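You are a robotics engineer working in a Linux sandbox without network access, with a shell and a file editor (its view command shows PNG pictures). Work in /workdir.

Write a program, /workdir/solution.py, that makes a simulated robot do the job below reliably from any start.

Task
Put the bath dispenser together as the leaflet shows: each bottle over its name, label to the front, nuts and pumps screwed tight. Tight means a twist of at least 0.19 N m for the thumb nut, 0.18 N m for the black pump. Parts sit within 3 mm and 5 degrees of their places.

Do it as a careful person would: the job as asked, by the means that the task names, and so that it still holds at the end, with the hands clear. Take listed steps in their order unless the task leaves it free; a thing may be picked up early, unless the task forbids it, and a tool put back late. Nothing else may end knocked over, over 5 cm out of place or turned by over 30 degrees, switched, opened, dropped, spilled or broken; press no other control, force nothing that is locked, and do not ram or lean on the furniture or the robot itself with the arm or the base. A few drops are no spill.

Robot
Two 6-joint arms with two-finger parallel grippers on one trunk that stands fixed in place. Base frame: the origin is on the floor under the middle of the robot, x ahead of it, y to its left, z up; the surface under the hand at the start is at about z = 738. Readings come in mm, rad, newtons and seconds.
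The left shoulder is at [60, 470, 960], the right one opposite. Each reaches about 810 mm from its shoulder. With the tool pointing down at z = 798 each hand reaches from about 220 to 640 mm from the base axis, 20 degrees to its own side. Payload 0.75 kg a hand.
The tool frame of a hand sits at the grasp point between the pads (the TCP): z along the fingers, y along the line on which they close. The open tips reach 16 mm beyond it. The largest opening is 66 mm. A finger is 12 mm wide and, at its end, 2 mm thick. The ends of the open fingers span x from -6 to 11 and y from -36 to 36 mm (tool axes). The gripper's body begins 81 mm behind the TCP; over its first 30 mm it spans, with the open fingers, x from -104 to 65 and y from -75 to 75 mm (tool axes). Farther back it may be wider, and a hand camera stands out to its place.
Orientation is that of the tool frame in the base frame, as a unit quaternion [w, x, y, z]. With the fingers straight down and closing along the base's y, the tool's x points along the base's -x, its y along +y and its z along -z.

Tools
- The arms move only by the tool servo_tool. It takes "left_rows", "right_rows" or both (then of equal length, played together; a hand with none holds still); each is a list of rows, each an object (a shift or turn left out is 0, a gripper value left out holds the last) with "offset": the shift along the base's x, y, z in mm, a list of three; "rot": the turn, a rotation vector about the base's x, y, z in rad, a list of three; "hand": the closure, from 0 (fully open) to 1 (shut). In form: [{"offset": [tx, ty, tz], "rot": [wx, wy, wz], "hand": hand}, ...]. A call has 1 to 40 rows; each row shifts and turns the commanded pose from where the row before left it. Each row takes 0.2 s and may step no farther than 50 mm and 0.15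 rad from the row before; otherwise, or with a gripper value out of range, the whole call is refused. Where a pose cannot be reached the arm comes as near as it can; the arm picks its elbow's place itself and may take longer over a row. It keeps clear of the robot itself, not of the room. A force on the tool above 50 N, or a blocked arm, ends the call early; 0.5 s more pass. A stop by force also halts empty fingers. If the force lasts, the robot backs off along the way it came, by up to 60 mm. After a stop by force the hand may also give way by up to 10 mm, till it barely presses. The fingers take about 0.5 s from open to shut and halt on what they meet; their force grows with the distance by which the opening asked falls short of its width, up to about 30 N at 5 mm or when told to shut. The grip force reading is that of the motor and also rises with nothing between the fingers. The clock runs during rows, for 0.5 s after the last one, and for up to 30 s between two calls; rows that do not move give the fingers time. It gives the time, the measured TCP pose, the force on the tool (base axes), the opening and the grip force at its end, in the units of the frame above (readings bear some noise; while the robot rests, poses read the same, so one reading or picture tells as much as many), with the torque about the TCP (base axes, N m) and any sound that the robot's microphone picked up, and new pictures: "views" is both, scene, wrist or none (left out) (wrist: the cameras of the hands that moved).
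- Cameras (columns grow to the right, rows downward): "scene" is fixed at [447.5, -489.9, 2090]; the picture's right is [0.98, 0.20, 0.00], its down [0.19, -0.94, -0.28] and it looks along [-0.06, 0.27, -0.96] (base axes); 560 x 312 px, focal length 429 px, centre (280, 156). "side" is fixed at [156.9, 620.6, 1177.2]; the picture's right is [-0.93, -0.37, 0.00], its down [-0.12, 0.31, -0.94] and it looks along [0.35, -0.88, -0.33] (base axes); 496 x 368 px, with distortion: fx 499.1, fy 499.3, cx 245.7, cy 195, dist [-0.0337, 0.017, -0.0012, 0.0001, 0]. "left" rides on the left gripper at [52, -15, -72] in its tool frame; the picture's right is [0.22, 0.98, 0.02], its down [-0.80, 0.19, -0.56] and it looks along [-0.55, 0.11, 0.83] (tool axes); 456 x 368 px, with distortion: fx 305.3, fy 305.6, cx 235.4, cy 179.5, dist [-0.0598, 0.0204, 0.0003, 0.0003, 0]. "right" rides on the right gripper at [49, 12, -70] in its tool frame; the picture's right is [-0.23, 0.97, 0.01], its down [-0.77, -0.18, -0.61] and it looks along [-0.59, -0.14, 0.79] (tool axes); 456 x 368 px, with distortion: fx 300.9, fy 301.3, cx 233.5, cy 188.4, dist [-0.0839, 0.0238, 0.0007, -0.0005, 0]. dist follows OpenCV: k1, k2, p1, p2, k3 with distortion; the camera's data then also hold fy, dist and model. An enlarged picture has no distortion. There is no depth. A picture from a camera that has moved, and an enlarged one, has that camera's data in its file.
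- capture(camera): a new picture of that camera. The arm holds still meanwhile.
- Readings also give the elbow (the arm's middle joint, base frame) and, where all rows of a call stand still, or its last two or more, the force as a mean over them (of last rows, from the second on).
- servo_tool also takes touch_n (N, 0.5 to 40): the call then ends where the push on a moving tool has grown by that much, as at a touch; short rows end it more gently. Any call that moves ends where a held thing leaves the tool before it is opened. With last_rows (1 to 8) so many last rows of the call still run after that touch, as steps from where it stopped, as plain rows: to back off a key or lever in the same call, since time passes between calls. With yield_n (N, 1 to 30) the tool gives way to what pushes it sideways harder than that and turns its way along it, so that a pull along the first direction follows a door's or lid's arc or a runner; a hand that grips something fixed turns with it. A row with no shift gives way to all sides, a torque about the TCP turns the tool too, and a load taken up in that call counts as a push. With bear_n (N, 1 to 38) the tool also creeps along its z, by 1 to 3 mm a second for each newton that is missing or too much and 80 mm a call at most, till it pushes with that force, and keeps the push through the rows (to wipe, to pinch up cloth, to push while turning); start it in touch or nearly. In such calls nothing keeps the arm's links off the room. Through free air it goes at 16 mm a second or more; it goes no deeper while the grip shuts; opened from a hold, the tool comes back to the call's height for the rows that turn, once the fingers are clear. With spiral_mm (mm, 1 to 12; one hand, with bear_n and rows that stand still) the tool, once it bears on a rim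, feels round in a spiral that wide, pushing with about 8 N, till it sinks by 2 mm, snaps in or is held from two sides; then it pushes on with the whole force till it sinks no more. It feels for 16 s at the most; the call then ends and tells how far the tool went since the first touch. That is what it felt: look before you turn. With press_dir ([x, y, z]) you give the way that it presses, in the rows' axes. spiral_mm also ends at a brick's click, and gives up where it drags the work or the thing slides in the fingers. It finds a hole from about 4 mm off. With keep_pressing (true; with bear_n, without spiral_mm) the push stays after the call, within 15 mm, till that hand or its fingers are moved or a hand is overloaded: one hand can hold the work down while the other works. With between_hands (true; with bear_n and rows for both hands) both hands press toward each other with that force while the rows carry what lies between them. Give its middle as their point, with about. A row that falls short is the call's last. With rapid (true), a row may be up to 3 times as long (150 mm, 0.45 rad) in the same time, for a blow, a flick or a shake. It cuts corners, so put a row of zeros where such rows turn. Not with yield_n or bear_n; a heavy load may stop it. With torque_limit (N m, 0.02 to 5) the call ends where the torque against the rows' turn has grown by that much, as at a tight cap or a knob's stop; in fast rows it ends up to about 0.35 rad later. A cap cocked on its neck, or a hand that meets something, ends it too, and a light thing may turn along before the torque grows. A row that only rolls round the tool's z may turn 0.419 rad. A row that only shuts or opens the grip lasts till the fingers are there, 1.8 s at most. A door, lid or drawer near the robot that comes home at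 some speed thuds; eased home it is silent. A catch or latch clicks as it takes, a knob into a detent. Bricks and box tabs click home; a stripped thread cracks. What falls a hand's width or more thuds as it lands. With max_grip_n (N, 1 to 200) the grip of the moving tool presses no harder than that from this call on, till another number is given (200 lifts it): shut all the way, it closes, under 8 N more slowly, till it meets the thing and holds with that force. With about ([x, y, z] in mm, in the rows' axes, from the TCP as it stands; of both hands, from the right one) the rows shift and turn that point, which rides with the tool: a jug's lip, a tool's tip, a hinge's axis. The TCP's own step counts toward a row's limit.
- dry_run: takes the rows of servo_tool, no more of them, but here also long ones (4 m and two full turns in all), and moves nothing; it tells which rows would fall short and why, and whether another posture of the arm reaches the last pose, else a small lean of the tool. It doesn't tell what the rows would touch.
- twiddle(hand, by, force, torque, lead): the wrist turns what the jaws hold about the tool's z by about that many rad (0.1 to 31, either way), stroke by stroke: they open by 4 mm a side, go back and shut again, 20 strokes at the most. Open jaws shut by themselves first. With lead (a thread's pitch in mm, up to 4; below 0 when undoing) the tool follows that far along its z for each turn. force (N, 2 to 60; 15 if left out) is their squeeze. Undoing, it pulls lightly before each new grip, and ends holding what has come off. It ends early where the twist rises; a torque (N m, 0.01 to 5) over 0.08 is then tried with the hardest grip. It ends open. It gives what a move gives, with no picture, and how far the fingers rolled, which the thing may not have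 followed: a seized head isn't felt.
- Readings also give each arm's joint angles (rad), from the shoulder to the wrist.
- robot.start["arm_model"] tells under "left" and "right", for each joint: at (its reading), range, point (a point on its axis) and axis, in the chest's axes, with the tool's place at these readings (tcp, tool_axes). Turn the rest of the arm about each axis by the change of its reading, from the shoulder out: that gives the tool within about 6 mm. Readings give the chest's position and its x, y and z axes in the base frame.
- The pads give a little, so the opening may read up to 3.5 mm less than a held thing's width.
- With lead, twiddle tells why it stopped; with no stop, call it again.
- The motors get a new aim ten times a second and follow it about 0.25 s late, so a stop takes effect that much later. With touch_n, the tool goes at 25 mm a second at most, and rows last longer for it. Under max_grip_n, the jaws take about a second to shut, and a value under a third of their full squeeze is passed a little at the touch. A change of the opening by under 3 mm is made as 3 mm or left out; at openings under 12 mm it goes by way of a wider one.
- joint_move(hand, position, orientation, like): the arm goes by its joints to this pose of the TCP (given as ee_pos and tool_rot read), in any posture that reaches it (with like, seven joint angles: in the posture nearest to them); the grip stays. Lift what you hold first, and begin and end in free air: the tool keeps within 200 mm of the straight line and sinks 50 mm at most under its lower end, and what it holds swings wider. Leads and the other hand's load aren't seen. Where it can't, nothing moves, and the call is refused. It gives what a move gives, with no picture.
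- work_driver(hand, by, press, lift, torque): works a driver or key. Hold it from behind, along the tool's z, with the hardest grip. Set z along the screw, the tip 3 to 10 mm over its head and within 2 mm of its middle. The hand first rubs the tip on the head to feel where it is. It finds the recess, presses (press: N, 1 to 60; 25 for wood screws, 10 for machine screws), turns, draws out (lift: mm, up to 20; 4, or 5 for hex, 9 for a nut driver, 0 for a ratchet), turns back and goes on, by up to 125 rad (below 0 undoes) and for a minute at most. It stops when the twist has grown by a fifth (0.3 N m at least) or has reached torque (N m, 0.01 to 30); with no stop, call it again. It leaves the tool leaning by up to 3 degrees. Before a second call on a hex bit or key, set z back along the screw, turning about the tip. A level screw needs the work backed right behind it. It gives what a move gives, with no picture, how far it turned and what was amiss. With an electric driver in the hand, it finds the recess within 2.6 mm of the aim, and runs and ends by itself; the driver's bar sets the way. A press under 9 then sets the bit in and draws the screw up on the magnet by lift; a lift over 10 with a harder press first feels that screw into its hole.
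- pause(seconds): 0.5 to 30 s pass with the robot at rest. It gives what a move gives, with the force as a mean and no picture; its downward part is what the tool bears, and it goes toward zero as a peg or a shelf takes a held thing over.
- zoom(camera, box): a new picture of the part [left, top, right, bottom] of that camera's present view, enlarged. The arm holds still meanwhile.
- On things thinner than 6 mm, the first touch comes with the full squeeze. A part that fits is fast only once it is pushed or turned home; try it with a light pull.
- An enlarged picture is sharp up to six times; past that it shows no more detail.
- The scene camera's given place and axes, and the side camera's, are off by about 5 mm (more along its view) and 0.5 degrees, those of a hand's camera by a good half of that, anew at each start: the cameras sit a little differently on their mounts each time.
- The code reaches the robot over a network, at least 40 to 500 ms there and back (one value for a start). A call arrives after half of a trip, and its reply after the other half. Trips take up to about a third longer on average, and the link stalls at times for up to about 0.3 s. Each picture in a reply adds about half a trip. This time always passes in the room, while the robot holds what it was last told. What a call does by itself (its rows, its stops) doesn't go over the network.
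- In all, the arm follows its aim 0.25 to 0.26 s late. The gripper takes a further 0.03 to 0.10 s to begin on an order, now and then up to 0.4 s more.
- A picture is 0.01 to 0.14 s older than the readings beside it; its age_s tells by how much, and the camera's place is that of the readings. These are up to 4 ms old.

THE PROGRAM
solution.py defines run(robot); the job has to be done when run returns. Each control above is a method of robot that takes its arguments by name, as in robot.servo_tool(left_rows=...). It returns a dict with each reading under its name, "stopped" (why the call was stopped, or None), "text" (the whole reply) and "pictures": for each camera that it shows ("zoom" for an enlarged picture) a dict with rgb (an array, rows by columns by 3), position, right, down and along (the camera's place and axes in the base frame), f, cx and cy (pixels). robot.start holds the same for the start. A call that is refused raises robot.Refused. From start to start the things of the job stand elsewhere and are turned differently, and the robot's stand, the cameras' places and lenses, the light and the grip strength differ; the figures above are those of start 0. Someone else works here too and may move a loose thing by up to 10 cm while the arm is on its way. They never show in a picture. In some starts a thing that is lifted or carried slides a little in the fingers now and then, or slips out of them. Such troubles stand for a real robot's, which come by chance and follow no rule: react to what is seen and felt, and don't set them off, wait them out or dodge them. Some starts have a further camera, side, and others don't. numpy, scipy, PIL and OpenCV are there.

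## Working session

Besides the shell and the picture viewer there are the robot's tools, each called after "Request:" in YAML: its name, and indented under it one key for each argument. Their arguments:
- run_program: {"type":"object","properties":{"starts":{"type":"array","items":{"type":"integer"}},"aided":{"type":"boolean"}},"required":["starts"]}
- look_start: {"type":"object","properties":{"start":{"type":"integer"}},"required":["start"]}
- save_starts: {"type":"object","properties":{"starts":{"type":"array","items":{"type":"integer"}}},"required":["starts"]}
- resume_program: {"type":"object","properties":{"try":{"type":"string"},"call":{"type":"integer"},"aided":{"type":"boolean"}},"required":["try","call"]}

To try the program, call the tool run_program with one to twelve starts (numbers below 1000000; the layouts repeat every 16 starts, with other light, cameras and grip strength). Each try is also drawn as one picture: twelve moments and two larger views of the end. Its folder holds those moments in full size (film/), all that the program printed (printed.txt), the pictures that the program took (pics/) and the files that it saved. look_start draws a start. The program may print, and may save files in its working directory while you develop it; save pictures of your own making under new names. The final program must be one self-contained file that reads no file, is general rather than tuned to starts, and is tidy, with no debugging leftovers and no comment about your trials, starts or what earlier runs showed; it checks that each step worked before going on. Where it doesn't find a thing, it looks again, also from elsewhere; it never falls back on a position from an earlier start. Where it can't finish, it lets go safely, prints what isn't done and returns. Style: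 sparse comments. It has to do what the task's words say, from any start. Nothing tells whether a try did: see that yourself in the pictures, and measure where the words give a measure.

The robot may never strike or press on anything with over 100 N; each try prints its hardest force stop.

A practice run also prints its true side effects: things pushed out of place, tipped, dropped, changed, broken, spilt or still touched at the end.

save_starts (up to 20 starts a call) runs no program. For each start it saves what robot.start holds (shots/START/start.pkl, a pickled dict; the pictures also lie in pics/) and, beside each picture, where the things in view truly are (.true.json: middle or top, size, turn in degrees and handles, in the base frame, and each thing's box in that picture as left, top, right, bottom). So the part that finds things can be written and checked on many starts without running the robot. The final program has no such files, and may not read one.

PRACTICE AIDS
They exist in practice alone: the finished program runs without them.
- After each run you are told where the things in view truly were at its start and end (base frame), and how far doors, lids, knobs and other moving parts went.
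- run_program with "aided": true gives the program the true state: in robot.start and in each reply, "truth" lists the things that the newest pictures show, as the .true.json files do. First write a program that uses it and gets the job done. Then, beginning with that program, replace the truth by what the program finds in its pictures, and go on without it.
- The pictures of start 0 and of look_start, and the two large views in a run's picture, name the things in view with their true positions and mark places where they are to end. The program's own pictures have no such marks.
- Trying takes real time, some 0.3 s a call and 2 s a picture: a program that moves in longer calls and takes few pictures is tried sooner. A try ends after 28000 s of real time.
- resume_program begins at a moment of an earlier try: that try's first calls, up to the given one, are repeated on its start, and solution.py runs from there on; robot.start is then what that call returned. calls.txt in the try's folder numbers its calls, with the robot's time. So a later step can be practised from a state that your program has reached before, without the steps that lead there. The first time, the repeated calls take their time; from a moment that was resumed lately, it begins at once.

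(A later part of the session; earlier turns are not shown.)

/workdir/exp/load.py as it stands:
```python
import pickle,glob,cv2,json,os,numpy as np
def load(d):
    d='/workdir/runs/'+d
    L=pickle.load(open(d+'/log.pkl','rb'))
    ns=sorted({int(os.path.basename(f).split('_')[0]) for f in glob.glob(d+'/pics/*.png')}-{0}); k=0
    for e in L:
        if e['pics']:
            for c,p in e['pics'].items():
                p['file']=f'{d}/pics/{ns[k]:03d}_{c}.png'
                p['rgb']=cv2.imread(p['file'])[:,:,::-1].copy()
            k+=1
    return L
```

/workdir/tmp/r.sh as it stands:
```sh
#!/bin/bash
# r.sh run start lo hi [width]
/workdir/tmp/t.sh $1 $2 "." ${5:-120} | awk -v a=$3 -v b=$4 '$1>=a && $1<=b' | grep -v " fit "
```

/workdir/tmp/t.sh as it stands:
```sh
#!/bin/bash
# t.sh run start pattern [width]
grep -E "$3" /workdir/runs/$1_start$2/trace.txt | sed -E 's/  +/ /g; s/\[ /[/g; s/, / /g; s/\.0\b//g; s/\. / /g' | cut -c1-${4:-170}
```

```bash
cd /workdir && cat src/f_arm.py
```

```text
# ---------------------------------------------------------------- one arm

OPEN, TIP, PAD_X, REACH = 66.0, 16.0, 2.5, 595.0
SHOULDER_JOINT, SHOULDER_STRENGTH = np.eye(6)[1], 12.45  # N m
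STIRS = 2, 3.2, 4.4, 5.6, 7, 8.5, 10
FINGER = np.array([[[x, y, z] for x in np.linspace(*xs, 5) for y in ys]
                   for z, xs, ys in ((TIP, (-3, 8), (0, 2)), (-50, (-28, 28), (6, 31)))])


def balls(xs, ys, zs, radius):
    return [[x, y, z, radius] for x in xs for y in ys for z in zs]


HAND_BALLS = np.array(
    balls((-12, 15), np.linspace(-64, 64, 9), (-87,), 14) + balls((0,), (0,), range(-115, -221, -21), 33)
    + balls((-92,), (-12, 12), (-118,), 16) + balls((-70, -45), (-12, 12), (-128,), 16)
    + balls((42, 56), (-14, 0, 14), (-80,), 14))


def fingers(width, shares=(0, 1)):
    one = np.concatenate([FINGER[0] + s * (FINGER[1] - FINGER[0]) for s in shares]) + Y * width / 2
    return np.array([one, one * (1, -1, 1)])


def between(a, b, share):
    return pose(a[:3, 3] + share * (b - a)[:3, 3], rot(share * rotvec(b @ inv(a))) @ a[:3, :3])


class Arm:
    """Moves by true poses, making up for the sag and the friction of the joints."""

    def __init__(self, cell, name):
        self.cell, self.robot, self.name, self.side = cell, cell.robot, name, 1 if name == 'right' else -1
        start = self.robot.start
        self.kin = Kinematics(SHOULDER * (1, -self.side, 1))
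        self.held = self.grip = None
        self.play = np.zeros(6)
        self.read(start)
        self.optics = start['pictures'][name]
        self.lens = inv(self.kin.as_read(self.q)) @ View(self.optics).given

    def read(self, reply):
        angles = np.array(reply[self.name + '_joint angles'])
        self.q = angles[[0, 1, 3, 4, 5, 6]] * [self.side, 1, 1, self.side, 1, self.side]
        self.rounding = reply[self.name + '_ee_pos'] - self.kin.as_read(self.q)[:3, 3]
        self.width = reply[self.name + '_grip_width']
        self.force = np.array(reply[self.name + '_contact_force'])
        self.torque = np.array(reply[self.name + '_ft_torque'])
        if self.held:
            self.held.T = self.T @ self.grip

    @property
    def T(self):
        return shifted(self.kin.tool(self.q), self.rounding)

    def wrist(self, T):
        return T[:3, 3] - HAND * T[:3, 2] - self.kin.base[:3, 3]

    def solve(self, T, margin=0.0):
        """Joint angles for a pose, or None."""
        if norm(self.wrist(T)) > REACH - 50 * margin:
            return None
        q = self.kin.joints(T)
        return q if within_limits(q, margin) else None

    def midway(self, a, b, share):
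        """The tool's pose on the straight way between two postures, turned the way round that the joints allow."""
        A, B, rough = self.kin.tool(a), self.kin.tool(b), (b - a) @ (1, 0, 0, 0, 0, -1)
        turn = rough + wrap(twist_of(B @ inv(A)) - rough)
        T = between(A, turned(B, -Z * turn, B[:3, 3]), share)
        return turned(T, Z * turn * share, T[:3, 3])

    def pulled_in(self, T, reach=REACH):
        wrist = self.wrist(T)
        excess = norm(wrist[:2]) - np.sqrt(max(reach ** 2 - wrist[2] ** 2, 0))
        return shifted(T, -level(heading(wrist)) * max(excess, 0))

    def leaned_in(self, T, reach):
        for _ in range(12):
            wrist = self.wrist(T)
            if norm(wrist) > reach:
                T = turned(T, 0.025 * np.cross(level(heading(wrist)), Z), T[:3, 3])
        return self.pulled_in(T, reach)

    def moment(self, T, load=None):
        """The moment of the arm's weight, and of a load's, about the shoulder."""
        q = self.kin.joints(T)
        far_end = 1.13 * T[:3, 2] + (load.weight * (load.place - self.kin.shoulder) / 1000 if load else 0)
        return 6.86 * np.sin(q[1] + 0.169) + 4.19 * np.sin(q[1] + q[2]) + far_end @ level(q[0])

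    def strain(self, T, load=None):
        """By how much the shoulder may be too weak to rise from this pose with its load."""
        load = load or self.held and self.held.at(T @ self.grip)
        return max(self.moment(T, load) - SHOULDER_STRENGTH, 0.0) if load and load.weight else 0.0

    def weigh(self):
        """The weight of a load that the shoulder has just lifted against its friction."""
        effort = np.cross(self.wrist(self.T), self.force) @ np.cross(Z, level(self.q[0]))
        return (effort - 380 * self.moment(self.T)) / (1.35 * self.lever())

    def spared(self, T):
        """The pose, tipped a little about the load if a strained shoulder would have to rise for it."""
        for _ in range(12 if self.strain(self.T) else 0):
            if self.kin.joints(T)[1] < self.q[1]:
                T = turned(T, 0.004 * np.cross(Z, level(self.q[0])), (T @ self.grip)[:3, 3])
        return T

    def eased(self, path):
        """The path, pulled in so that a strained shoulder only sinks along it."""
        eased = [path[-1]]
        for q in path[-2::-1]:
            while q[1] > eased[-1][1] and self.strain(self.kin.tool(q)):
                q = self.kin.joints(shifted(self.kin.tool(q), -3 * level(q[0])))
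            eased.append(q)
        return eased[::-1]

    def body(self, q, width):
        """Balls (x, y, z, radius) that cover the fingers, the hand and the forearm."""
        T, elbow, wrist = chain(q + self.kin.bent(q))
        pads = fingers(width, (0, 0.06, 0.13, 0.22, 0.33, 0.47, 0.62, 0.8, 1)).reshape(-1, 3)
        centres = np.r_[apply(T, np.r_[pads, HAND_BALLS[:, :3]]), np.linspace(wrist, elbow, 10)]
        return np.c_[apply(self.kin.base, centres), np.r_[np.zeros(len(pads)), HAND_BALLS[:, 3], np.full(10, 30)]]

    def bulk(self, q):
        """Balls that cover the whole arm."""
        body = self.body(q, self.width)
        return np.r_[body, np.linspace(body[-1] + (0, 0, 0, 25), np.r_[self.kin.shoulder, 55], 8)]

    def aim(self, q):
        return q - [0, 0.015 * np.sin(q[1] + BEND) + 0.006, 0.008, 0, 0, 0] + self.play

    def twist(self):
        """The torque against a clockwise turn, by the measure in which the joints' friction shows less."""
        return min(self.torque[2], self.torque @ self.T[:3, 2] / self.T[2, 2])

    def send(self, rows, **options):
        width = self.width
        # A torque limit acts about the axis of a call's first row.
        roll = [{'rot': (0.004 * self.T[:3, 2]).tolist()}] if 'torque_limit' in options else []
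        for first in range(0, len(rows), 39):
            reply = self.robot.servo_tool(**{self.name + '_rows': roll + rows[first:first + 39]}, **options)
            for arm in self.cell.arms.values():
                arm.read(reply)
            if 'out of reach' in reply['text']:
                reply['stopped'] = reply['stopped'] or 'out of reach'
            if reply['stopped']:
                self.play = self.play + self.q - self.aim(self.q)
                break
        if self.held and self.width < 3:
            lost, self.held = self.held, None
            raise Failed(f'the {lost.kind} slipped out of the fingers')
        if self.held and self.width < width - 8:
            raise Failed(f'the {self.held.kind} slid through the fingers')
        return reply

    def rows(self, aims, stride=1):
        poses, rows = [self.kin.as_read(q) for q in aims], []
        for a, b in zip(poses, poses[1:]):
            shift, turn = (b - a)[:3, 3], rotvec(b @ inv(a))
            parts = int(max(norm(shift) / 49, norm(turn) / 0.148) / stride) + 1
            rows += [{'offset': (shift / parts).tolist(), 'rot': (turn / parts).tolist()} for _ in range(parts)]
        return rows

    def steps(self, path, pace):
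        """Rows that go through a list of joint angles, gently at both ends."""
        path = np.array([self.q] + list(path))
        poses = [self.kin.as_read(q) for q in path]
        folding = np.abs(np.diff(path[:, 2])) / np.clip(0.1 * path[1:, 2] - 0.02, 0.03, 0.2)
        run = np.cumsum([0] + [max(norm((b - a)[:3, 3]) / 32, norm(rotvec(b @ inv(a))) / 0.105, fold, 1e-6)
                               for a, b, fold in zip(poses, poses[1:], folding)])
        count = int(np.ceil(run[-1] / pace + np.clip(run[-1] / pace, 1, 2)))
        speeds = np.minimum(3, np.minimum(np.arange(count), np.arange(count)[::-1]) + 1)
        marks = np.cumsum(speeds) / speeds.sum() * run[-1]
        aims, last = [self.aim(self.q)], self.q
        friction = np.array([0.001, 0.00155 * abs(self.moment(poses[-1], self.held)), 0.005, 0.002, 0.002, 0.002])
        for q in np.array([np.interp(marks, run, column) for column in path.T]).T:
            self.play, last = np.clip(self.play + 16 * (q - last), -friction, friction), q
            aims.append(self.aim(q))
        return self.rows(aims, 3 if pace > 1 else 1)

    def follow(self, path, pace=1.0, **options):
        if pace > 1:
            options['rapid'] = True
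        return self.send(self.steps(path, pace), **options)

    def go(self, path, pace):
        """Goes through free air. Friction in the joints can pass for a push, so it goes on slower after a stop."""
        for tried in range(4):
            before = self.T
            if not self.follow(path, pace)['stopped']:
                return
            if tried and norm((self.T - before)[:3, 3]) < 4:
                break
            path, pace = path[np.argmin(norm(path - self.q)):], 0.45 * min(pace, 1)
        raise Failed('the arm was stopped on its way')

    def line(self, a, b):
        count = int(max(norm((b - a)[:3, 3]) / 10, norm(rotvec(b @ inv(a))) / 0.08)) + 1
        return [self.kin.joints(self.pulled_in(between(a, b, (i + 1) / count))) for i in range(count)]

    def slide(self, T, pace=0.4):
        self.go(self.line(self.kin.tool(self.q), shifted(T, -self.rounding)), pace)

    def lever(self):
        return norm((self.T[:3, 3] - self.kin.shoulder)[:2])

    def raised(self, T, by):
        """The pose from which the shoulder alone lowers the tool to T."""
        return self.kin.tool(self.kin.joints(T) - SHOULDER_JOINT * by / self.lever())

    def settle(self, T, tolerance=1.0, points=((PAD_X, 0, TIP),), slack=1.5):
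        """Corrects the pose till the given points of the tool are where T puts them."""
        wanted, owed, rise = T, 0.0, 0.0
        for tried in range(10):
            T, asked = self.spared(wanted), rise
            error = apply(T, points) - apply(self.T, points)
            aside, rise = max(norm(error[:, :2]).max(), 40 * norm(rotvec(T @ inv(self.T)))), error[:, 2].mean()
            trace('settle %.1f %.1f' % (aside, rise))  #D
            if max(aside / tolerance, abs(rise) / slack) < 1 + 0.08 * tried:
                return
            owed = owed - rise if rise < 0.6 * asked < 0 else 0
            if owed > 14:
                self.play[1] += owed / self.lever()
                raise Failed('something is under the hand')
            self.slide(shifted(T, -Z * rise * (abs(rise) < 0.6 * slack)))

    def lower(self, z, press=9.0):
        """Sinks by the shoulder alone till the tool is at height z or bears on something."""
        owed = 0.0
        while owed < press and self.T[2, 3] > z:
            before = self.T[2, 3]
            step = np.clip(before - z + 1.5, 4, 8)
            self.follow([self.q + SHOULDER_JOINT * step / self.lever()], 0.2)
            owed = max(owed + step - before + self.T[2, 3], 0)
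            trace('lower %.1f owed %.1f' % (self.T[2, 3] - z, owed), self.force)  #D
        self.play[1] += owed / self.lever()
        return self.T[2, 3] <= z

    def stir(self, z):
        """Slides a load that bears on a rim in widening circles, with the shoulder and elbow still, till it sinks to z."""
        start, joints = self.q, np.eye(6)[[0, 3, 4]]
        reach = [((self.kin.tool(start + 1e-3 * joint) - self.kin.tool(start)) @ self.grip)[:2, 3] / 1e-3 for joint in joints]
        for radius in STIRS:
            circle = radius * level(np.linspace(0, 2.2 * PI, 14) + radius)[:, :2] @ np.linalg.pinv(reach) @ joints
            if self.send(self.rows(self.aim(start) + np.r_[0 * circle[:1], circle, 0 * circle[:1]]))['stopped']:
                return False
            trace('stir', radius, self.T[2, 3] - z, (self.T - self.kin.tool(start))[:2, 3])  #D
            if self.T[2, 3] <= z:
                break
        self.play = self.play + start - self.q
        return self.T[2, 3] <= z

    def shut(self):
        self.send([{'hand': 1.0}])

    def open(self, width=OPEN):
        return self.send([{'hand': float(np.clip(1 - width / OPEN, 0, 1))}])

    def picture(self, points=None, margin=12):
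        """An undistorted picture, enlarged to the given points, with the fingers masked."""
        size = np.array(self.optics['rgb'].shape[1::-1], float)
        box = np.r_[0, 0, size]
        if points is not None:
            plain = View(self.optics)
            plain.T = self.T @ self.kin.mount @ self.lens
            box = plain.box_around(points, margin)
        view = View(self.robot.zoom(camera=self.name, box=box.tolist())['pictures']['zoom'], self)
        view.T = self.kin.camera(self.q, view.given)
        for finger in fingers(self.width - 2, (-0.015, 1)):
            view.cover(apply(self.T, finger))
        return view
```

```bash
cd /workdir && cat tmp/p.py | head -30; python3 tmp/p.py runs/028_start1006 4 0.7 1199 1200 1201 1216 1217 1220 1221 1223 1230 1231 1232 1224
```

```text
# p.py run cols scale call numbers... -> tmp/m.png
import sys; sys.path[:0]=['/workdir/exp','/workdir/tmp']
from load import *; from mont import mont
L=load(sys.argv[1]); ims=[]
for n in sys.argv[4:]:
    for p in L[int(n)-1]['pics'].values():
        im=p['rgb'][:,:,::-1].copy(); cv2.putText(im,n,(2,14),0,.5,(0,255,255),1); ims.append(im)
mont(ims,'/workdir/tmp/m.png',int(sys.argv[2]),float(sys.argv[3]))Traceback (most recent call last):
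  File "/workdir/tmp/p.py", line 4, in <module>
    L=load(sys.argv[1]); ims=[]
  File "/workdir/exp/load.py", line 4, in load
    L=pickle.load(open(d+'/log.pkl','rb'))
                  ~~~~^^^^^^^^^^^^^^^^^^^
FileNotFoundError: [Errno 2] No such file or directory: '/workdir/runs/runs/028_start1006/log.pkl'
```

View /workdir/tmp/m.png

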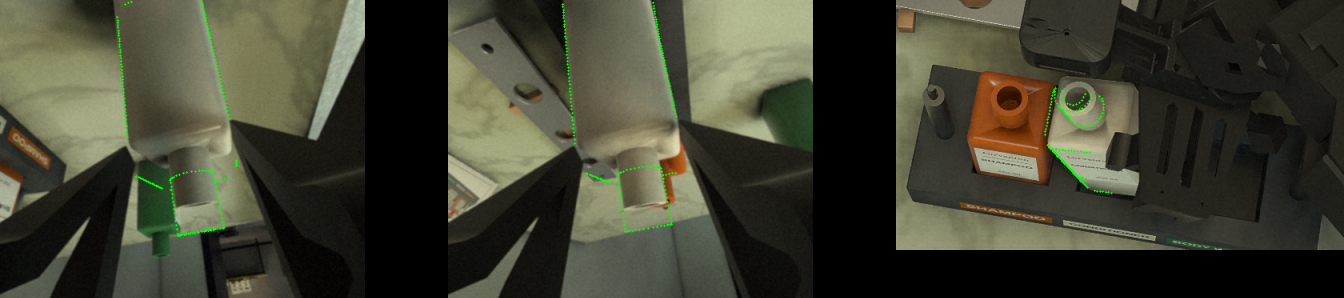

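```bash
cd /workdir && python3 tmp/p.py 028_start1006 4 0.7 1199 1200 1201 1216 1217 1220 1221 1223 1230 1231 1232 1224
```

```text
(no output)
```

View /workdir/tmp/m.png

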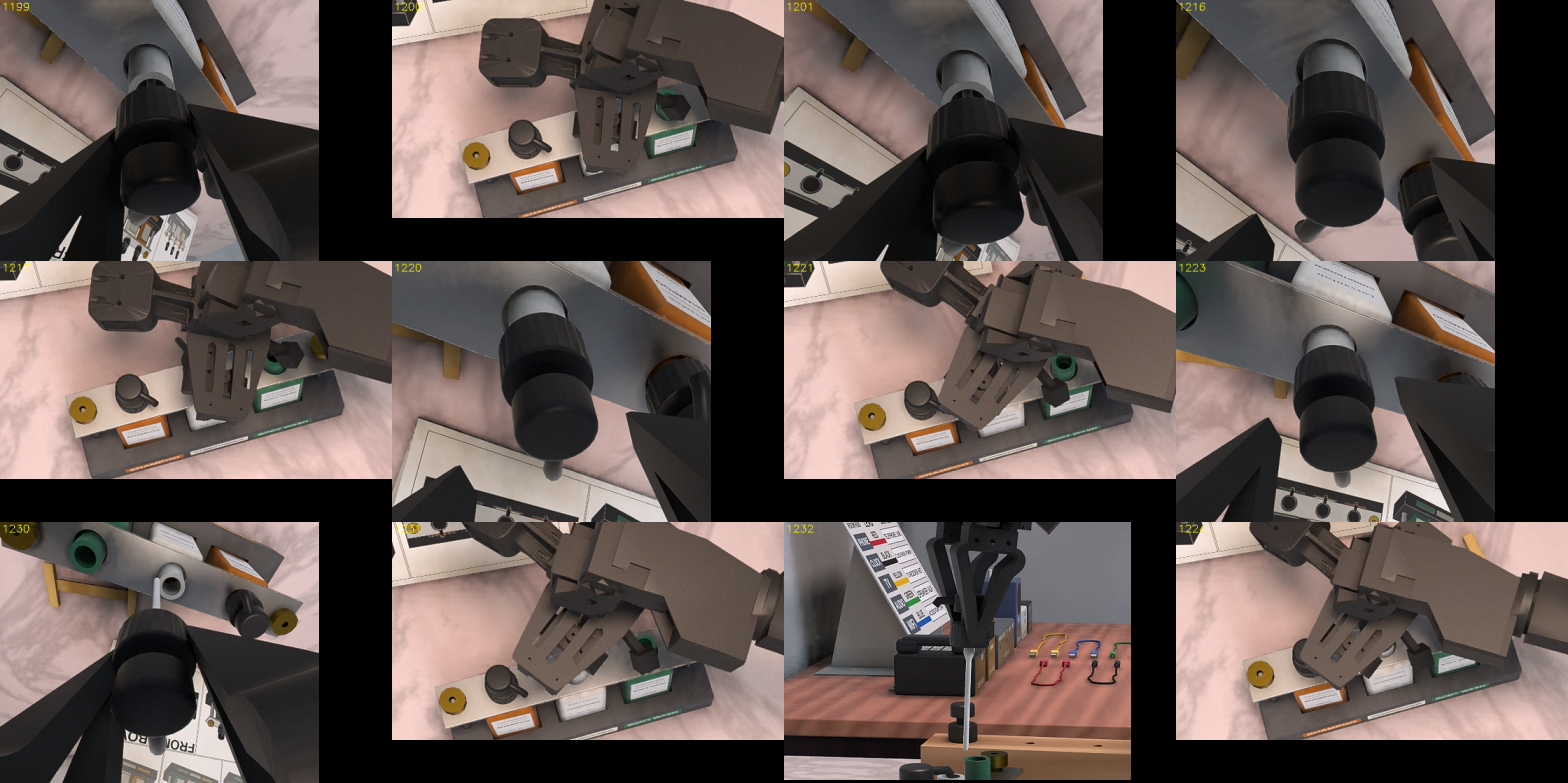

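```bash
cd /workdir && tmp/r.sh 028 1006 361 408 150 | grep -v '  fit' | cut -c1-150 | head -50; grep -E '^ *(3[6-9][0-9]|40[0-7])\b' runs/028_start1006/calls.txt | grep zoom | cut -c1-60
```

```text
361 609 check stand 0.59 0.59 [0.1 -0.1 0 0 0 0 ]
361 609 check block 0.66 0.67 [0 0 0 0 0 -0.]
361 609 check plate 0.51 0.51 [-0 0.1 0 -0 0 0 ]
361 609 check pump 0.61 0.6 [-0 0 -0 0 0 0.2]
361 609 check pump 0.65 0.65 [-0 -0 -0 0 -0 -0.3]
361 609 check pump 0.64 0.63 [-0 0 -0 0 -0 -0.5]
361 609 check nut 0.77 0.11 [-0.1 0.6 0 0 0 0.9]
361 609 check nut 0.34 0.33 [0 -0 -0 0 0 0.1]
361 609 LEG plate right lean 0 w 52.55 [-104.15 0 -1.69] [593.99 -246.39 747.65] [409.9 0.23 734.63] tilt [0 0.] margin 8
365 633 locate plate 0.56 [0.1 -0.2 -0.1 0 -0 0.2]
368 636 locate plate 0.58 [0 0 -0.1 0 -0 -0 ]
368 636 settle 0.4 -7.4
369 638 settle 1.4 -1
369 638 settle 1.4 -15
370 640 settle 0.4 -0.2
371 642 gripped plate 49.7 52.55 [0.1 0.1 0.2 -0.3 -0.2 -0.4]
374 644 locate plate 0.59 [0.2 -1.3 -0.8 -17.2 -0 -0.3]
374 644 LOW None
377 656 locate plate 0.57 [-0 1.2 0.4 -2.6 0.2 0.3]
377 656 settle 3.4 -35.1
378 660 settle 10.6 -6.2
379 662 settle 5.6 6.5
380 663 settle 6.1 6.8
381 664 settle 4 4
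382 666 settle 1.1 1.5
383 667 lower 23.3 owed 6.9 [-12.8 -5.6 6.9]
383 667 SEATED plate [4.5 -6.8 12.2 -0.8 -0.6 -1.5]
388 672 locate plate 0.87 [0 0.3 -0.1 -0 -0 -1.9]
388 672 LEG plate right lean 5 w 41.29 [0 0 3.94] [417.33 2.88 734.52] [525.89 -142.43 848.15] tilt [0 0.] margin 8
392 679 locate plate 0.78 [-0.1 0.1 -0 -0 0 -0.1]
395 682 locate plate 0.75 [-0.1 -0.2 -0.1 0 0 0.1]
395 682 settle 1.4 -12.4
396 684 settle 0.9 -1.3
396 684 settle 2.8 -5.3
397 685 settle 0.6 1
398 687 lower 5.4 owed 5.4 [-13 -17.6 9.4]
399 689 gripped plate 40.6 41.29 [-3.2 1.8 -0.2 0.2 -0.2 -0.8]
402 691 locate plate 0.87 [1.8 -0.1 -0.6 0.2 0 -0.9]
402 691 LOW 18
405 698 locate plate 0.78 [0 0.2 -1.9 0.1 0.3 0.3]
407 698 locate stand 0 LOST
407 698 TROUBLE in carry the stand has moved
407 698 LOW 20
360 613.6 s zoom
361 614.1 s zoom
364 633.7 s zoom
365 634.2 s zoom
367 636.6 s zoom
368 637.1 s zoom
373 644.1 s zoom
374 644.6 s zoom
376 656.5 s zoom
377 657.0 s zoom
387 671.9 s zoom
388 672.4 s zoom
391 679.7 s zoom
392 680.2 s zoom
394 682.3 s zoom
395 682.8 s zoom
401 691.2 s zoom
402 691.7 s zoom
404 698.0 s zoom
405 698.5 s zoom
406 699.0 s zoom
407 699.7 s zoom
```

```bash
cd /workdir && python3 tmp/p.py 028_start1006 4 0.7 367 368 373 374 376 377 387 388 391 392 401 402
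```

```text
(no output)
```

View /workdir/tmp/m.png

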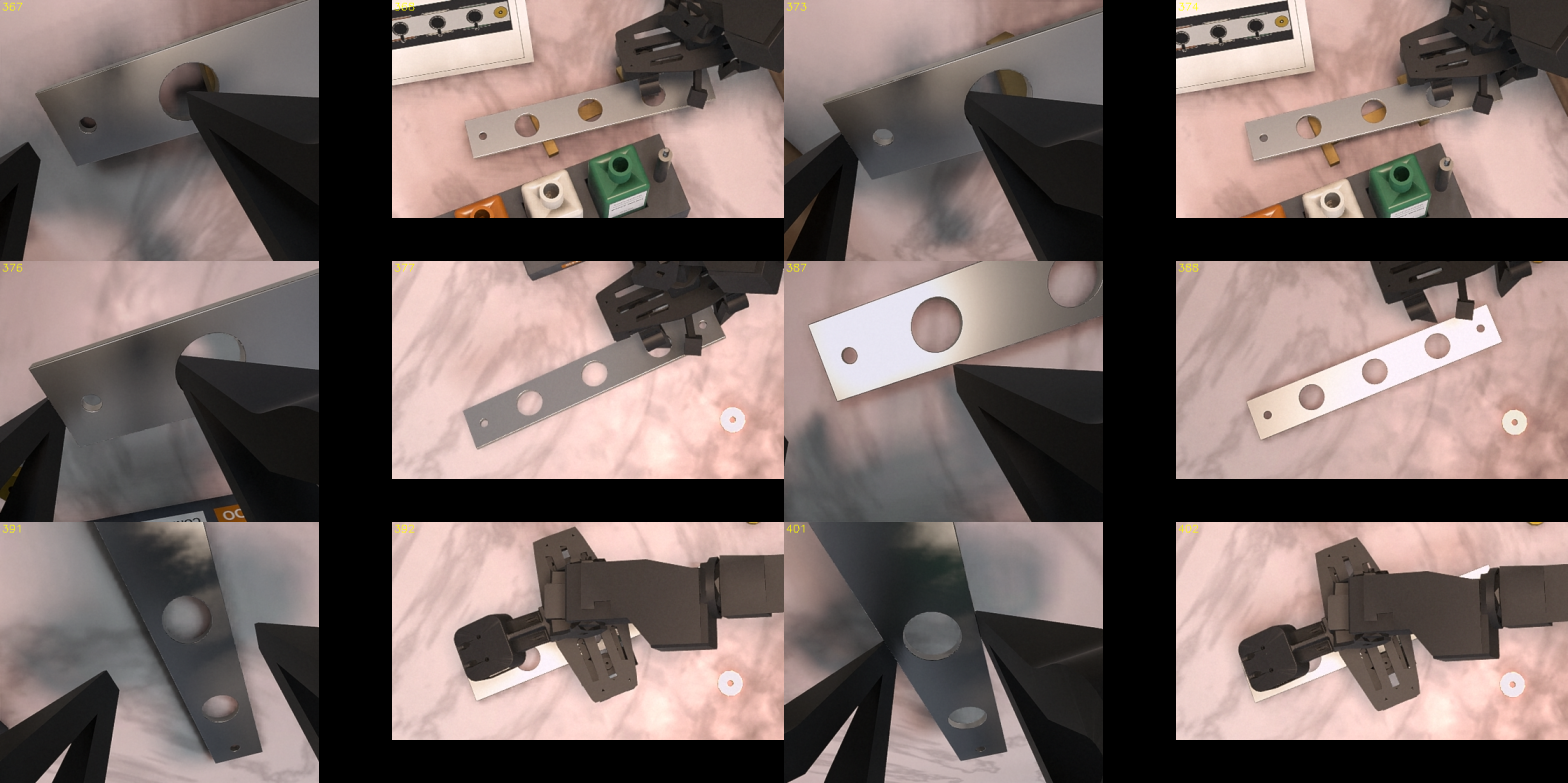

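```bash
cd /workdir && cat src/g_plan.py
```

```text
# ---------------------------------------------------------------- planning

LIFT = dict(bottle=38, plate=36, nut=20, pump=110)
DETOUR = dict(bottle=0.5, plate=1.2, nut=0.5, pump=0.8)
BACK_OFF, MARGINS, TABLE_EDGE = 45, (8, 5, 2.5), 210
TRUNK_FRONT, TRUNK_TOP = 185, 845
LEANS = np.radians(np.arange(-50, 51, 5))
AROUND, ASKEW = np.radians(np.arange(0, 360, 15)), (0, -0.15, 0.15, -0.3, 0.3)
GRID, STEPS = 25, np.array([step for step in itertools.product((-1, 0, 1), repeat=3) if any(step)])


def upright(thing):
    return tilt_of(thing.T) < 0.12


class Grasp:
    """A tool pose in a part's frame, with the lowest corner of the fingertips at the given spot."""

    def __init__(self, part, spot, yaw, lean, width, side=0.0, cost=0.0, in_hole=False, drags=False):
        R = tool_axes(yaw, lean, side)
        middle = part.scale * np.array(spot) + Z * (3 * np.cos(lean) + 5.5 * abs(np.sin(lean)))
        self.T = pose(middle - R @ (PAD_X, 0, TIP - 3), R)
        self.width, self.lean, self.in_hole, self.exact = width * part.scale, lean, in_hole, not (in_hole or side)
        self.opening, self.askew = min(OPEN, self.width + 16), 0.0
        self.lift = 0 if drags else LIFT[part.kind] * part.scale
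        self.cost = cost + 2 * lean ** 2 + 0.5 * max(-lean, 0) + 4 * abs(side)

    @property
    def grip(self):
        """The part's pose in the tool's frame once it is held."""
        return inv(self.T) @ pose(R=rot(Z * self.askew))

    def spares(self, part, margin=1.5):
        """Whether the fingers pass a pump's spout."""
        if part.kind != 'pump':
            return True
        T = part.T @ self.T
        shut, spread = [apply(T, fingers(width, np.linspace(0, 0.8, 12)).reshape(-1, 3))
                        for width in (self.width - 2, self.opening - 2)]
        swept = np.concatenate([shut] + [spread + (backed_off(T, by) - T)[:3, 3] for by in (12, 24, 36)])
        return Thing('spout', part.T, part.scale).distance(swept).min() > margin


def round_grasp(part, yaw, lean):
    low, width = (5, 25) if part.kind == 'nut' else (6, 32)
    return Grasp(part, (0, 0, low - 4 * abs(lean)), yaw, lean, width)


def lying_grasp(part, yaw, lean, askew=0.0):
    """A bottle that is taken askew rolls square with the fingers."""
    z, width = dict(bottle=(62, 50), nut=(10, 25), pump=(9, 32))[part.kind]
    grasp = Grasp(part, (0, 0, 0), yaw + askew, lean, width * (1 + abs(askew) / 4))
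    grasp.T[:3, 3] = Z * z * part.scale - grasp.T[:3, :3] @ (PAD_X, 0, TIP - 2.5 - 5 * np.sin(lean) ** 4)
    grasp.cost, grasp.askew = 4 * wrap(lean, PI / 4) ** 2 + 0.6 * np.cos(lean) ** 2, askew
    return grasp


def plate_grasps(plate, lean, raised):
    """By its sides near the middle, or at one end with a finger in the hole."""
    sides, low, steep = (0, -0.13, 0.13) if raised else (0,), -5 if raised else 0.5, max(abs(lean) - 0.45, 0)
    spots = [(x, 0) for x in (0, -16, 16, -26, 26, 36, -44, 44)] + [(-36, by * side) for side in sides for by in (1, 2)]
    return ([[Grasp(plate, (x * np.cos(yaw), 0, low), yaw, lean, 44, side, abs(x) / 120 + 1.8 * (side != 0)) for yaw in (0, PI)]
             for x, side in dict.fromkeys(spots)]
            + [[Grasp(plate, (x, 5 * np.sin(lean) * np.sin(yaw), max(low, 8 * steep - 5)), yaw, lean, 56, side,
                      2 + 12 * steep ** 2, in_hole=True)]
               for x, yaw, side in itertools.product((-111, 111), (-PI / 2, PI / 2), sides) if steep < 0.3])


def grasps(part, raised=False):
    """Families of grasps that the part's symmetry makes alike."""
    if part.kind == 'plate':
        return [family for lean in LEANS for family in plate_grasps(part, lean, raised)]
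    yaws = np.radians(np.arange(0, 360, 5))
    if tilt_of(part.T) > 0.6:
        leans = np.radians(np.outer((1, -1), (0, 20, 35, 45, 55, 65, 78, 90, 102, 115, 125, 135, 145, 160, 179))).flat
        if part.kind == 'bottle':
            return [[lying_grasp(part, yaw, lean, askew) for askew in ASKEW] for lean in leans for yaw in AROUND[::6]]
        return [[lying_grasp(part, yaw, lean) for yaw in yaws] for lean in leans]
    if part.kind == 'bottle':
        return ([[Grasp(part, (0, 0, 82), yaw, lean, 50)] for yaw in AROUND[::6] for lean in np.r_[LEANS, 0.96, 1.05, 1.13]]
                + [[Grasp(part, (0, 0, 112), yaw, lean, 23, cost=3)] for yaw in AROUND for lean in np.r_[LEANS, 0.96, 1.05]])
    return [[round_grasp(part, yaw, lean) for yaw in yaws] for lean in np.r_[LEANS, 0.96, 1.05]]


def backed_off(T, by=BACK_OFF):
    way = Z - T[:3, 2]
    return shifted(T, way * by / way[2])


Way = collections.namedtuple('Way', 'cost arm grasp end family')
Sweep = collections.namedtuple('Sweep', 'arm lean yaws')


class Planner:
    """Keeps the arms clear of the things on the table."""

    def __init__(self):
        self.things, self.table, self.arms = [], Calibration.ROUGH_TABLE, {}
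        self.margin, self.farthest = MARGINS[0], 600.0

    def every(self, kind):
        return [t for t in self.things if t.kind == kind]

    def besides(self, *things):
        return [t for t in self.things if t not in things]

    def room(self, body, things):
        """Least distance of some balls from the table, the trunk, the things and the leaflet that leans behind them."""
        x, _, z, radius = body.T
        gaps = z - self.table, np.maximum(x - TRUNK_FRONT, z - TRUNK_TOP), self.farthest + 25 + 0.6 * (z - self.table) - x
        least = np.min(gaps - radius)
        for thing in things:
            near = norm(body[:, :3] - thing.place) < (260 if thing.kind != 'nut' else 90)
            if near.any():
                least = min(least, (thing.distance(body[near, :3]) - body[near, 3]).min())
        return least

    def room_with_load(self, arm, q):
        body = arm.body(q, arm.width)
        if arm.held:
            load = arm.held.at(arm.kin.tool(q) @ arm.grip).surface()
            body = np.r_[body, np.c_[load, np.zeros(len(load))]]
        return self.room(body, self.besides(arm.held))

    def clearance(self, arm, T, opening, things):
        q = arm.solve(T, 0.06)
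        if q is None:
            return -1.0
        body = arm.body(q, opening)
        body[:, 2] = np.maximum(body[:, 2], self.table + 5)
        body[:, 3] += (self.margin - 2) * (body[:, 3] > 0)
        return self.room(body, things) - 2

    def ease(self, arm, grasp, part, at):
        """How well the arm can take the part from this pose, or leave it there; 0 if it cannot."""
        T, others = at @ grasp.T, self.besides(part)
        if T[2, 2] > -0.4 or abs(T[2, 1]) > 0.6:
            return 0.0
        lifted, backed = shifted(T, Z * grasp.lift), backed_off(T)
        if any(arm.solve(p, 0.06) is None for p in (lifted, T, backed)) or not grasp.spares(part.at(at), self.margin / 2):
            return 0.0
        if part.kind != 'plate' and apply(T, fingers(grasp.opening))[..., 2].min() < self.table - 2:
            return 0.0
        least = 8.0
        for tool, opening, rise in [(between(T, backed, s), grasp.opening, 0) for s in (0, 0.4, 1)] + [
                (T, grasp.width + 6, 0), (lifted, grasp.width + 6, grasp.lift)]:
            itself = [] if grasp.in_hole else [part.at(shifted(at, Z * rise))]
            least = min(least, self.clearance(arm, tool, opening, others))
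            if least <= 0 or self.clearance(arm, tool, opening, itself) <= 0:
                return 0.0
        q = arm.solve(T)
        return 50 + least - abs(q[5]) - 4 * abs(q[3]) - 60 * abs(T[2, 1])

    def best_way(self, arm, family, part, at):
        ease, grasp = max(((self.ease(arm, grasp, part, at), grasp) for grasp in family), key=lambda pair: pair[0])
        return grasp if ease > 0 else None

    def ways(self, part, start, end, families):
        """Arms and grasps that carry the part, the cheapest first, each with the pose in which it then ends."""
        def cost(family, arm):
            taking, leaving = [min(arm.strain(T @ grasp.T, part.at(T)) for grasp in family[:2]) for T in (start, end)]
            return family[0].cost + 3 * taking + 0.8 * max(leaving - 0.8, 0)

        for family, arm in sorted(itertools.product(families, self.arms.values()), key=lambda pair: cost(*pair)):
            last = self.best_way(arm, [grasp for grasp in family if start is end or not grasp.askew], part, end)
            first = last and (last if start is end else self.best_way(arm, family, part, start))
            if first:
                yield Way(cost(family, arm) + 8 * abs(first.askew), arm, first, end @ last.T @ first.grip, family)

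    def usable(self, part, T, families, count):
        return [way.family for way in itertools.islice(self.ways(part, T, T, families), count)]

    def elbow_room(self, part):
        """The widest of the margins with which the part can be taken, or 0."""
        for self.margin in MARGINS:
            if self.usable(part, part.T, grasps(part), 1):
                return self.margin
        return 0

    def hemmed_in(self, part, other, T):
        """Whether the part would be harder to take with the other one at T."""
        now, before = self.elbow_room(part), other.T
        other.T = T
        later, other.T = self.elbow_room(part), before
        return later < now

    def free_spots(self, part, R):
        """Poses on the table for the part turned as R, well apart and in reach of both arms."""
        spots = np.array([[x, y, 0] for x in range(275, 441, 15) for y in range(-210, 211, 15)])
        model = part.resting(R, self.table)
        points = model.surface()
        points = (spots[:, None] + points[::len(points) // 30]).reshape(-1, 3)
        room = np.min([t.distance(points) for t in self.besides(part)] + [points[:, 0] - TABLE_EDGE], 0)
        room = room.reshape(len(spots), -1).min(1)
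        far = np.max([norm((spots - arm.kin.shoulder)[:, :2]) for arm in self.arms.values()], 0)
        chosen = []
        for i in np.argsort(np.maximum(far, 560) - 2 * np.minimum(room, 70)):
            if room[i] > 28 and all(norm(spots[i] - other) > 60 for other in chosen):
                chosen.append(spots[i])
        return [shifted(model.T, spot) for spot in chosen[:5]]

    def spread_out(self, part, R, step):
        spots = [self.free_spots(part, rot(Z * yaw) @ R) for yaw in AROUND[::step]]
        return [T for row in itertools.zip_longest(*spots) for T in row if T is not None]

    def stopovers(self, part):
        """Poses in which a part can be left standing to be taken anew, the best first."""
        step = dict(bottle=2, plate=1, nut=24).get(part.kind)
        return self.spread_out(part, np.eye(3), step) if step else []

    def next_leg(self, part, goal):
        """The next leg of a part's way to its goal; with no goal, or if it has fallen, to where it can stand."""
        families = grasps(part, part.place[2] > self.table + 9)
        usual = self.plans if goal is not None and upright(part) else self.rightings
        choices = [(usual, margin) for margin in MARGINS]
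        if part.kind == 'plate':
            choices = [(method, margin) for margin in MARGINS for method in (usual, self.drags)]
        elif part.kind == 'pump' and upright(part):
            choices += [(self.rightings, margin) for margin in MARGINS]
        for method, self.margin in choices:
            plans = method(part, families, goal)
            if plans:
                return min(plans, key=lambda plan: plan[0])[1]
        raise Failed(f'the {part.kind} is out of reach')

    def way(self, part, start, end, families):
        return next(self.ways(part, start, end, families), None)

    def plans(self, part, families, goal):
        """Costs and first legs of ways to the goal, straight or by a stopover."""
        straight, detour = self.way(part, part.T, goal, [f for f in families if f[0].exact]), DETOUR[part.kind]
        plans = [(straight.cost, straight)] if straight else []
        if straight and straight.cost < detour:
            return plans
        firsts = self.usable(part, part.T, families, 20)
        lasts = self.usable(part, goal, [f for f in grasps(part) if f[0].exact], 30)
        for rank, spot in enumerate(self.stopovers(part)):
            first = self.way(part, part.T, spot, firsts)
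            last = first and self.way(part, first.end, goal, lasts)
            if last:
                turn = norm(rotvec(last.end @ inv(first.end))) + norm(rotvec(part.T @ inv(first.end)))
                plans.append((detour + 0.4 * first.cost + last.cost + 0.02 * turn + 0.002 * rank, first))
            if len(plans) > 24:
                break
        return plans

    def rightings(self, part, families, goal):
        """Costs and first legs of ways that stand the part up, if need be after laying it down another way."""
        def legs(start, spots, count):
            usable = self.usable(part, start, families, 40) if count > 2 else families
            ways = filter(None, (self.way(part, start, spot, usable) for spot in spots))
            return [(way.cost + 0.004 * rank + 0.3 * abs(way.arm.kin.joints(way.end @ way.grasp.T)[3]), way)
                    for rank, way in enumerate(itertools.islice(ways, count))]

        spots = [goal] if part.kind == 'pump' else self.stopovers(part)
        plans = legs(part.T, spots, 24)
        if plans or part.kind == 'plate' or upright(part) and part.kind != 'pump':
            return plans
        up = heading(part.T[2])
        on_side = rot(-Y * PI / 2) @ rot(Z * (wrap(up, PI / 2) * (part.kind == 'bottle') - up))
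        for cost, first in legs(part.T, self.spread_out(part, on_side, 1), 24):
            plans += [(cost + more + 0.3 * abs(last.arm.kin.joints(first.end @ last.grasp.T)[3]), first)
                      for more, last in legs(first.end, spots, 2)]
        return plans or legs(part.T, self.spread_out(part, part.T[:3, :3], 6), 8)

    def drags(self, plate, families, _):
        """Costs and legs of short pulls by one end that bring the plate within reach."""
        rest, raised, plans = self.every('rest')[0], plate.place[2] > self.table + 9, []
        ends = [[Grasp(plate, (-x * np.cos(yaw), 0, -2 if raised else 0.5), yaw, lean, 44, side, drags=True)]
                for x, yaw, lean, side in itertools.product((100, 124), (0, PI), LEANS, (0, -0.15, 0.15) if raised else (0,))]
        ends = self.usable(plate, plate.T, ends, 20)
        for shift, swivel in itertools.product(range(-96, 97, 12), (0, -0.1, 0.1, -0.2, 0.2)):
            moved = plate.at(turned(plate.T, Z * swivel, plate.place) @ pose(X * shift))
            if (not raised or abs(rest.local(moved.place)[0]) < 42) and all(
                    t.distance(moved.surface()).min() > 6 for t in self.besides(plate, rest)):
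                first = self.way(plate, plate.T, moved.T, ends)
                last = first and self.way(plate, moved.T, moved.T, families)
                if last:
                    plans.append((0.4 * first.cost + last.cost + 0.01 * abs(shift) + 2 * abs(swivel), first))
        return plans

    def sweeps(self, part):
        """Arms, leans and falling runs of tool yaws along which a seated part can be turned."""
        others, centre, found, self.margin = self.besides(part), pose(part.place), [], MARGINS[0]
        for lean, arm in itertools.product(np.radians([0, 8, 15, 20, 25, 30, 35, 40]), self.arms.values()):
            def fits(yaw):
                grasp = round_grasp(part, yaw, lean)
                T = centre @ grasp.T
                return (norm(arm.wrist(T)) < REACH - 7 and arm.solve(backed_off(T)) is not None
                        and self.clearance(arm, T, grasp.opening - 4, others) > 0)

            yaws = heading(part.place - arm.kin.shoulder) + np.radians(np.arange(165, -166, -5))
            runs = [list(run) for good, run in itertools.groupby(yaws, fits) if good]
            found += [Sweep(arm, lean, np.array(run)) for run in runs if len(run) > 7]
        return found

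    @staticmethod
    def best_stroke(part, sweeps, longest, worth):
        """The sweep and the yaws of the stroke of most worth in which the fingers pass the spout, even if they slip."""
        strokes = [(sweep, sweep.yaws[first:first + longest]) for sweep in sweeps for first in range(len(sweep.yaws) - 4)]
        for margin, slip in (5, 4), (3, 2), (1.5, 1):
            for sweep, yaws in sorted(strokes, key=lambda stroke: -worth(*stroke)):
                if all(round_grasp(part, yaw - yaw_of(part.T), sweep.lean).spares(part, margin) for yaw in yaws[:slip]):
                    return sweep, yaws
        raise Failed(f'the {part.kind} cannot be turned')

    def long_stroke(self, part, sweeps, last_arm):
        def worth(sweep, yaws):
            return (len(yaws) + 0.01 * len(sweep.yaws)) * (1 - sweep.lean) * (1 + 0.6 * (sweep.arm is last_arm))

        return self.best_stroke(part, sweeps, 44, worth)

    def short_stroke(self, part, sweeps, last, side):
        """A stroke near the posture in which the arm is least stretched, where it feels a twist best."""
        def worth(sweep, yaws):
            off = abs(yaws.mean() - heading(part.place - sweep.arm.kin.shoulder) - 0.2 * side)
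            stretch = norm(sweep.arm.wrist(pose(part.place) @ round_grasp(part, yaws.mean(), sweep.lean).T))
            return len(yaws) + 0.3 * (sweep is last) + (sweep.arm is last.arm) - off - 3 * sweep.lean - max(stretch - 555, 0) / 30

        return self.best_stroke(part, sweeps, 9 if part.kind == 'nut' else 6, worth)

    def crossing(self, arm, a, b):
        """Joint angles from a to b that swing round the shoulder and keep a load upright where they can."""
        plain = np.linspace(a, b, int(np.abs((b - a) * (2, 2, 1.5, 1, 1, 0.6)).max() / 0.07) + 2)
        if arm.held is None:
            return list(plain)
        A, B = arm.kin.tool(a), arm.kin.tool(b)
        u, v = A[:3, 3] - arm.kin.shoulder, B[:3, 3] - arm.kin.shoulder
        reach, path = max(norm(arm.wrist(A)), norm(arm.wrist(B)), 570), []
        for s in np.linspace(0, 1, len(plain)):
            T = arm.midway(a, b, s)
            out = level(heading(u) + s * (heading(v) - heading(u))) * ((1 - s) * norm(u[:2]) + s * norm(v[:2]))
            T[:2, 3] = (arm.kin.shoulder + out)[:2]
            path.append(arm.solve(arm.pulled_in(T, reach), -0.25))
        if any(q is None for q in path) or np.abs(np.diff(path, axis=0)).max() > 0.4:
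            return list(plain)
        return list(np.clip(path, Q_MIN, Q_MAX))

    def haul(self, arm):
        """The shortest free shift over the table that brings a heavy load to where the shoulder can lift it."""
        best = arm.strain(arm.T), 0 * Z
        for aside in 0, -0.4, 0.4, -0.8, 0.8:
            for length in range(10, 240, 10):
                shift = -length * level(arm.q[0] + aside)
                T = shifted(arm.T, shift + 10 * Z)
                if arm.solve(T, 0.06) is None or self.room_with_load(arm, arm.solve(T)) < 7:
                    break
                best = min(best, (arm.strain(T) + 0.001 * length, shift), key=lambda pair: pair[0])
        return best[1]

    def low_route(self, arm, goal):
        """Joint angles that carry a load low over the table, round things rather than over them, or None."""
        start, last = arm.kin.tool(arm.q), arm.kin.joints(goal)
        shift = (goal - start)[:3, 3]
        end, height = np.round(shift / GRID), arm.held.surface()[:, 2].min() - self.table
        if tilt_of(goal @ inv(start)) > 0.3 or not end[:2].any():
            return None

        @functools.lru_cache(None)
        def state(*cell):
            gone, ahead = norm(cell[:2]), norm(end[:2] - cell[:2])
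            share = np.clip(1.2 * gone / (gone + ahead) - 0.1, 0, 1)
            T = arm.midway(arm.q, last, share)
            T[:3, 3] = start[:3, 3] + GRID * np.array(cell) + share * (shift - GRID * end)
            q = arm.solve(T, 0.03 if gone and ahead else -0.05)
            return q, -1 if q is None else self.room_with_load(arm, q), arm.strain(T)

        def passable(a, b):
            (p, *_), (q, room, strain) = state(*a), state(*b)
            at_an_end = a[:2] == b[:2] and a[:2] in ((0, 0), tuple(end[:2]))
            return (room > (1 if at_an_end else 15) and np.abs(q - p)[3] < 0.5
                    and (q[1] >= p[1] or strain <= arm.strain(start))
                    and (at_an_end or min(state(*a)[1], state(*np.add(a, b) / 2)[1]) > 15))

        queue, seen = [(0.0, 0.0, [(0, 0, 0)] * 2)], set()
        while queue and len(seen) < 700:
            _, cost, cells = heapq.heappop(queue)
            cell = cells[-1]
            if cell in seen or not passable(*cells[-2:]):
                continue
            if cell == tuple(end):
                return [state(*c)[0] for a, b in zip(cells, cells[1:]) for c in (np.add(a, b) / 2, b)]
            seen.add(cell)
            toll = 1 + (height + GRID * cell[2]) / 40 + max(28 - state(*cell)[1], 0) / 4
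            for step in STEPS:
                to, total = cell + step, cost + toll * norm(step * (1, 1, 0.5))
                if to[2] >= min(end[2], 0):
                    estimate = (2 + min(height, height + shift[2]) / 40) * norm(end - to)
                    heapq.heappush(queue, (total + estimate, total, cells + [tuple(to)]))
        return None

    def route(self, arm, goal):
        """Joint angles up, across and down to a pose, no higher than need be."""
        def room(q):
            return self.room_with_load(arm, q)

        start, best = arm.kin.tool(arm.q), (0, None)
        slack = min(room(arm.q), room(arm.kin.joints(goal)), 4) - 3
        heights = np.r_[np.arange(min(start[2, 3], goal[2, 3]), self.table + 380, 25), self.table + 380]
        for within_reach, height in itertools.product((arm.pulled_in, arm.leaned_in), heights):
            a, b = [within_reach(shifted(T, Z * rise), max(norm(arm.wrist(T)) - 0.3 * rise, 570))
                    for T in (start, goal) for rise in [max(height - T[2, 3], 0)]]
            up, down = arm.line(start, a), arm.line(b, goal)
            across = arm.eased(self.crossing(arm, up[-1], arm.kin.joints(b)))
            if all(within_limits(q, -0.05) and room(q) > slack for q in up + down):
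                least = min(map(room, across))
                if least > best[0]:
                    best = least, up + across + down
                if least > 22:
                    break
        if best[1] is None:
            raise Failed('no free way for the arm')
        return best[1]
```

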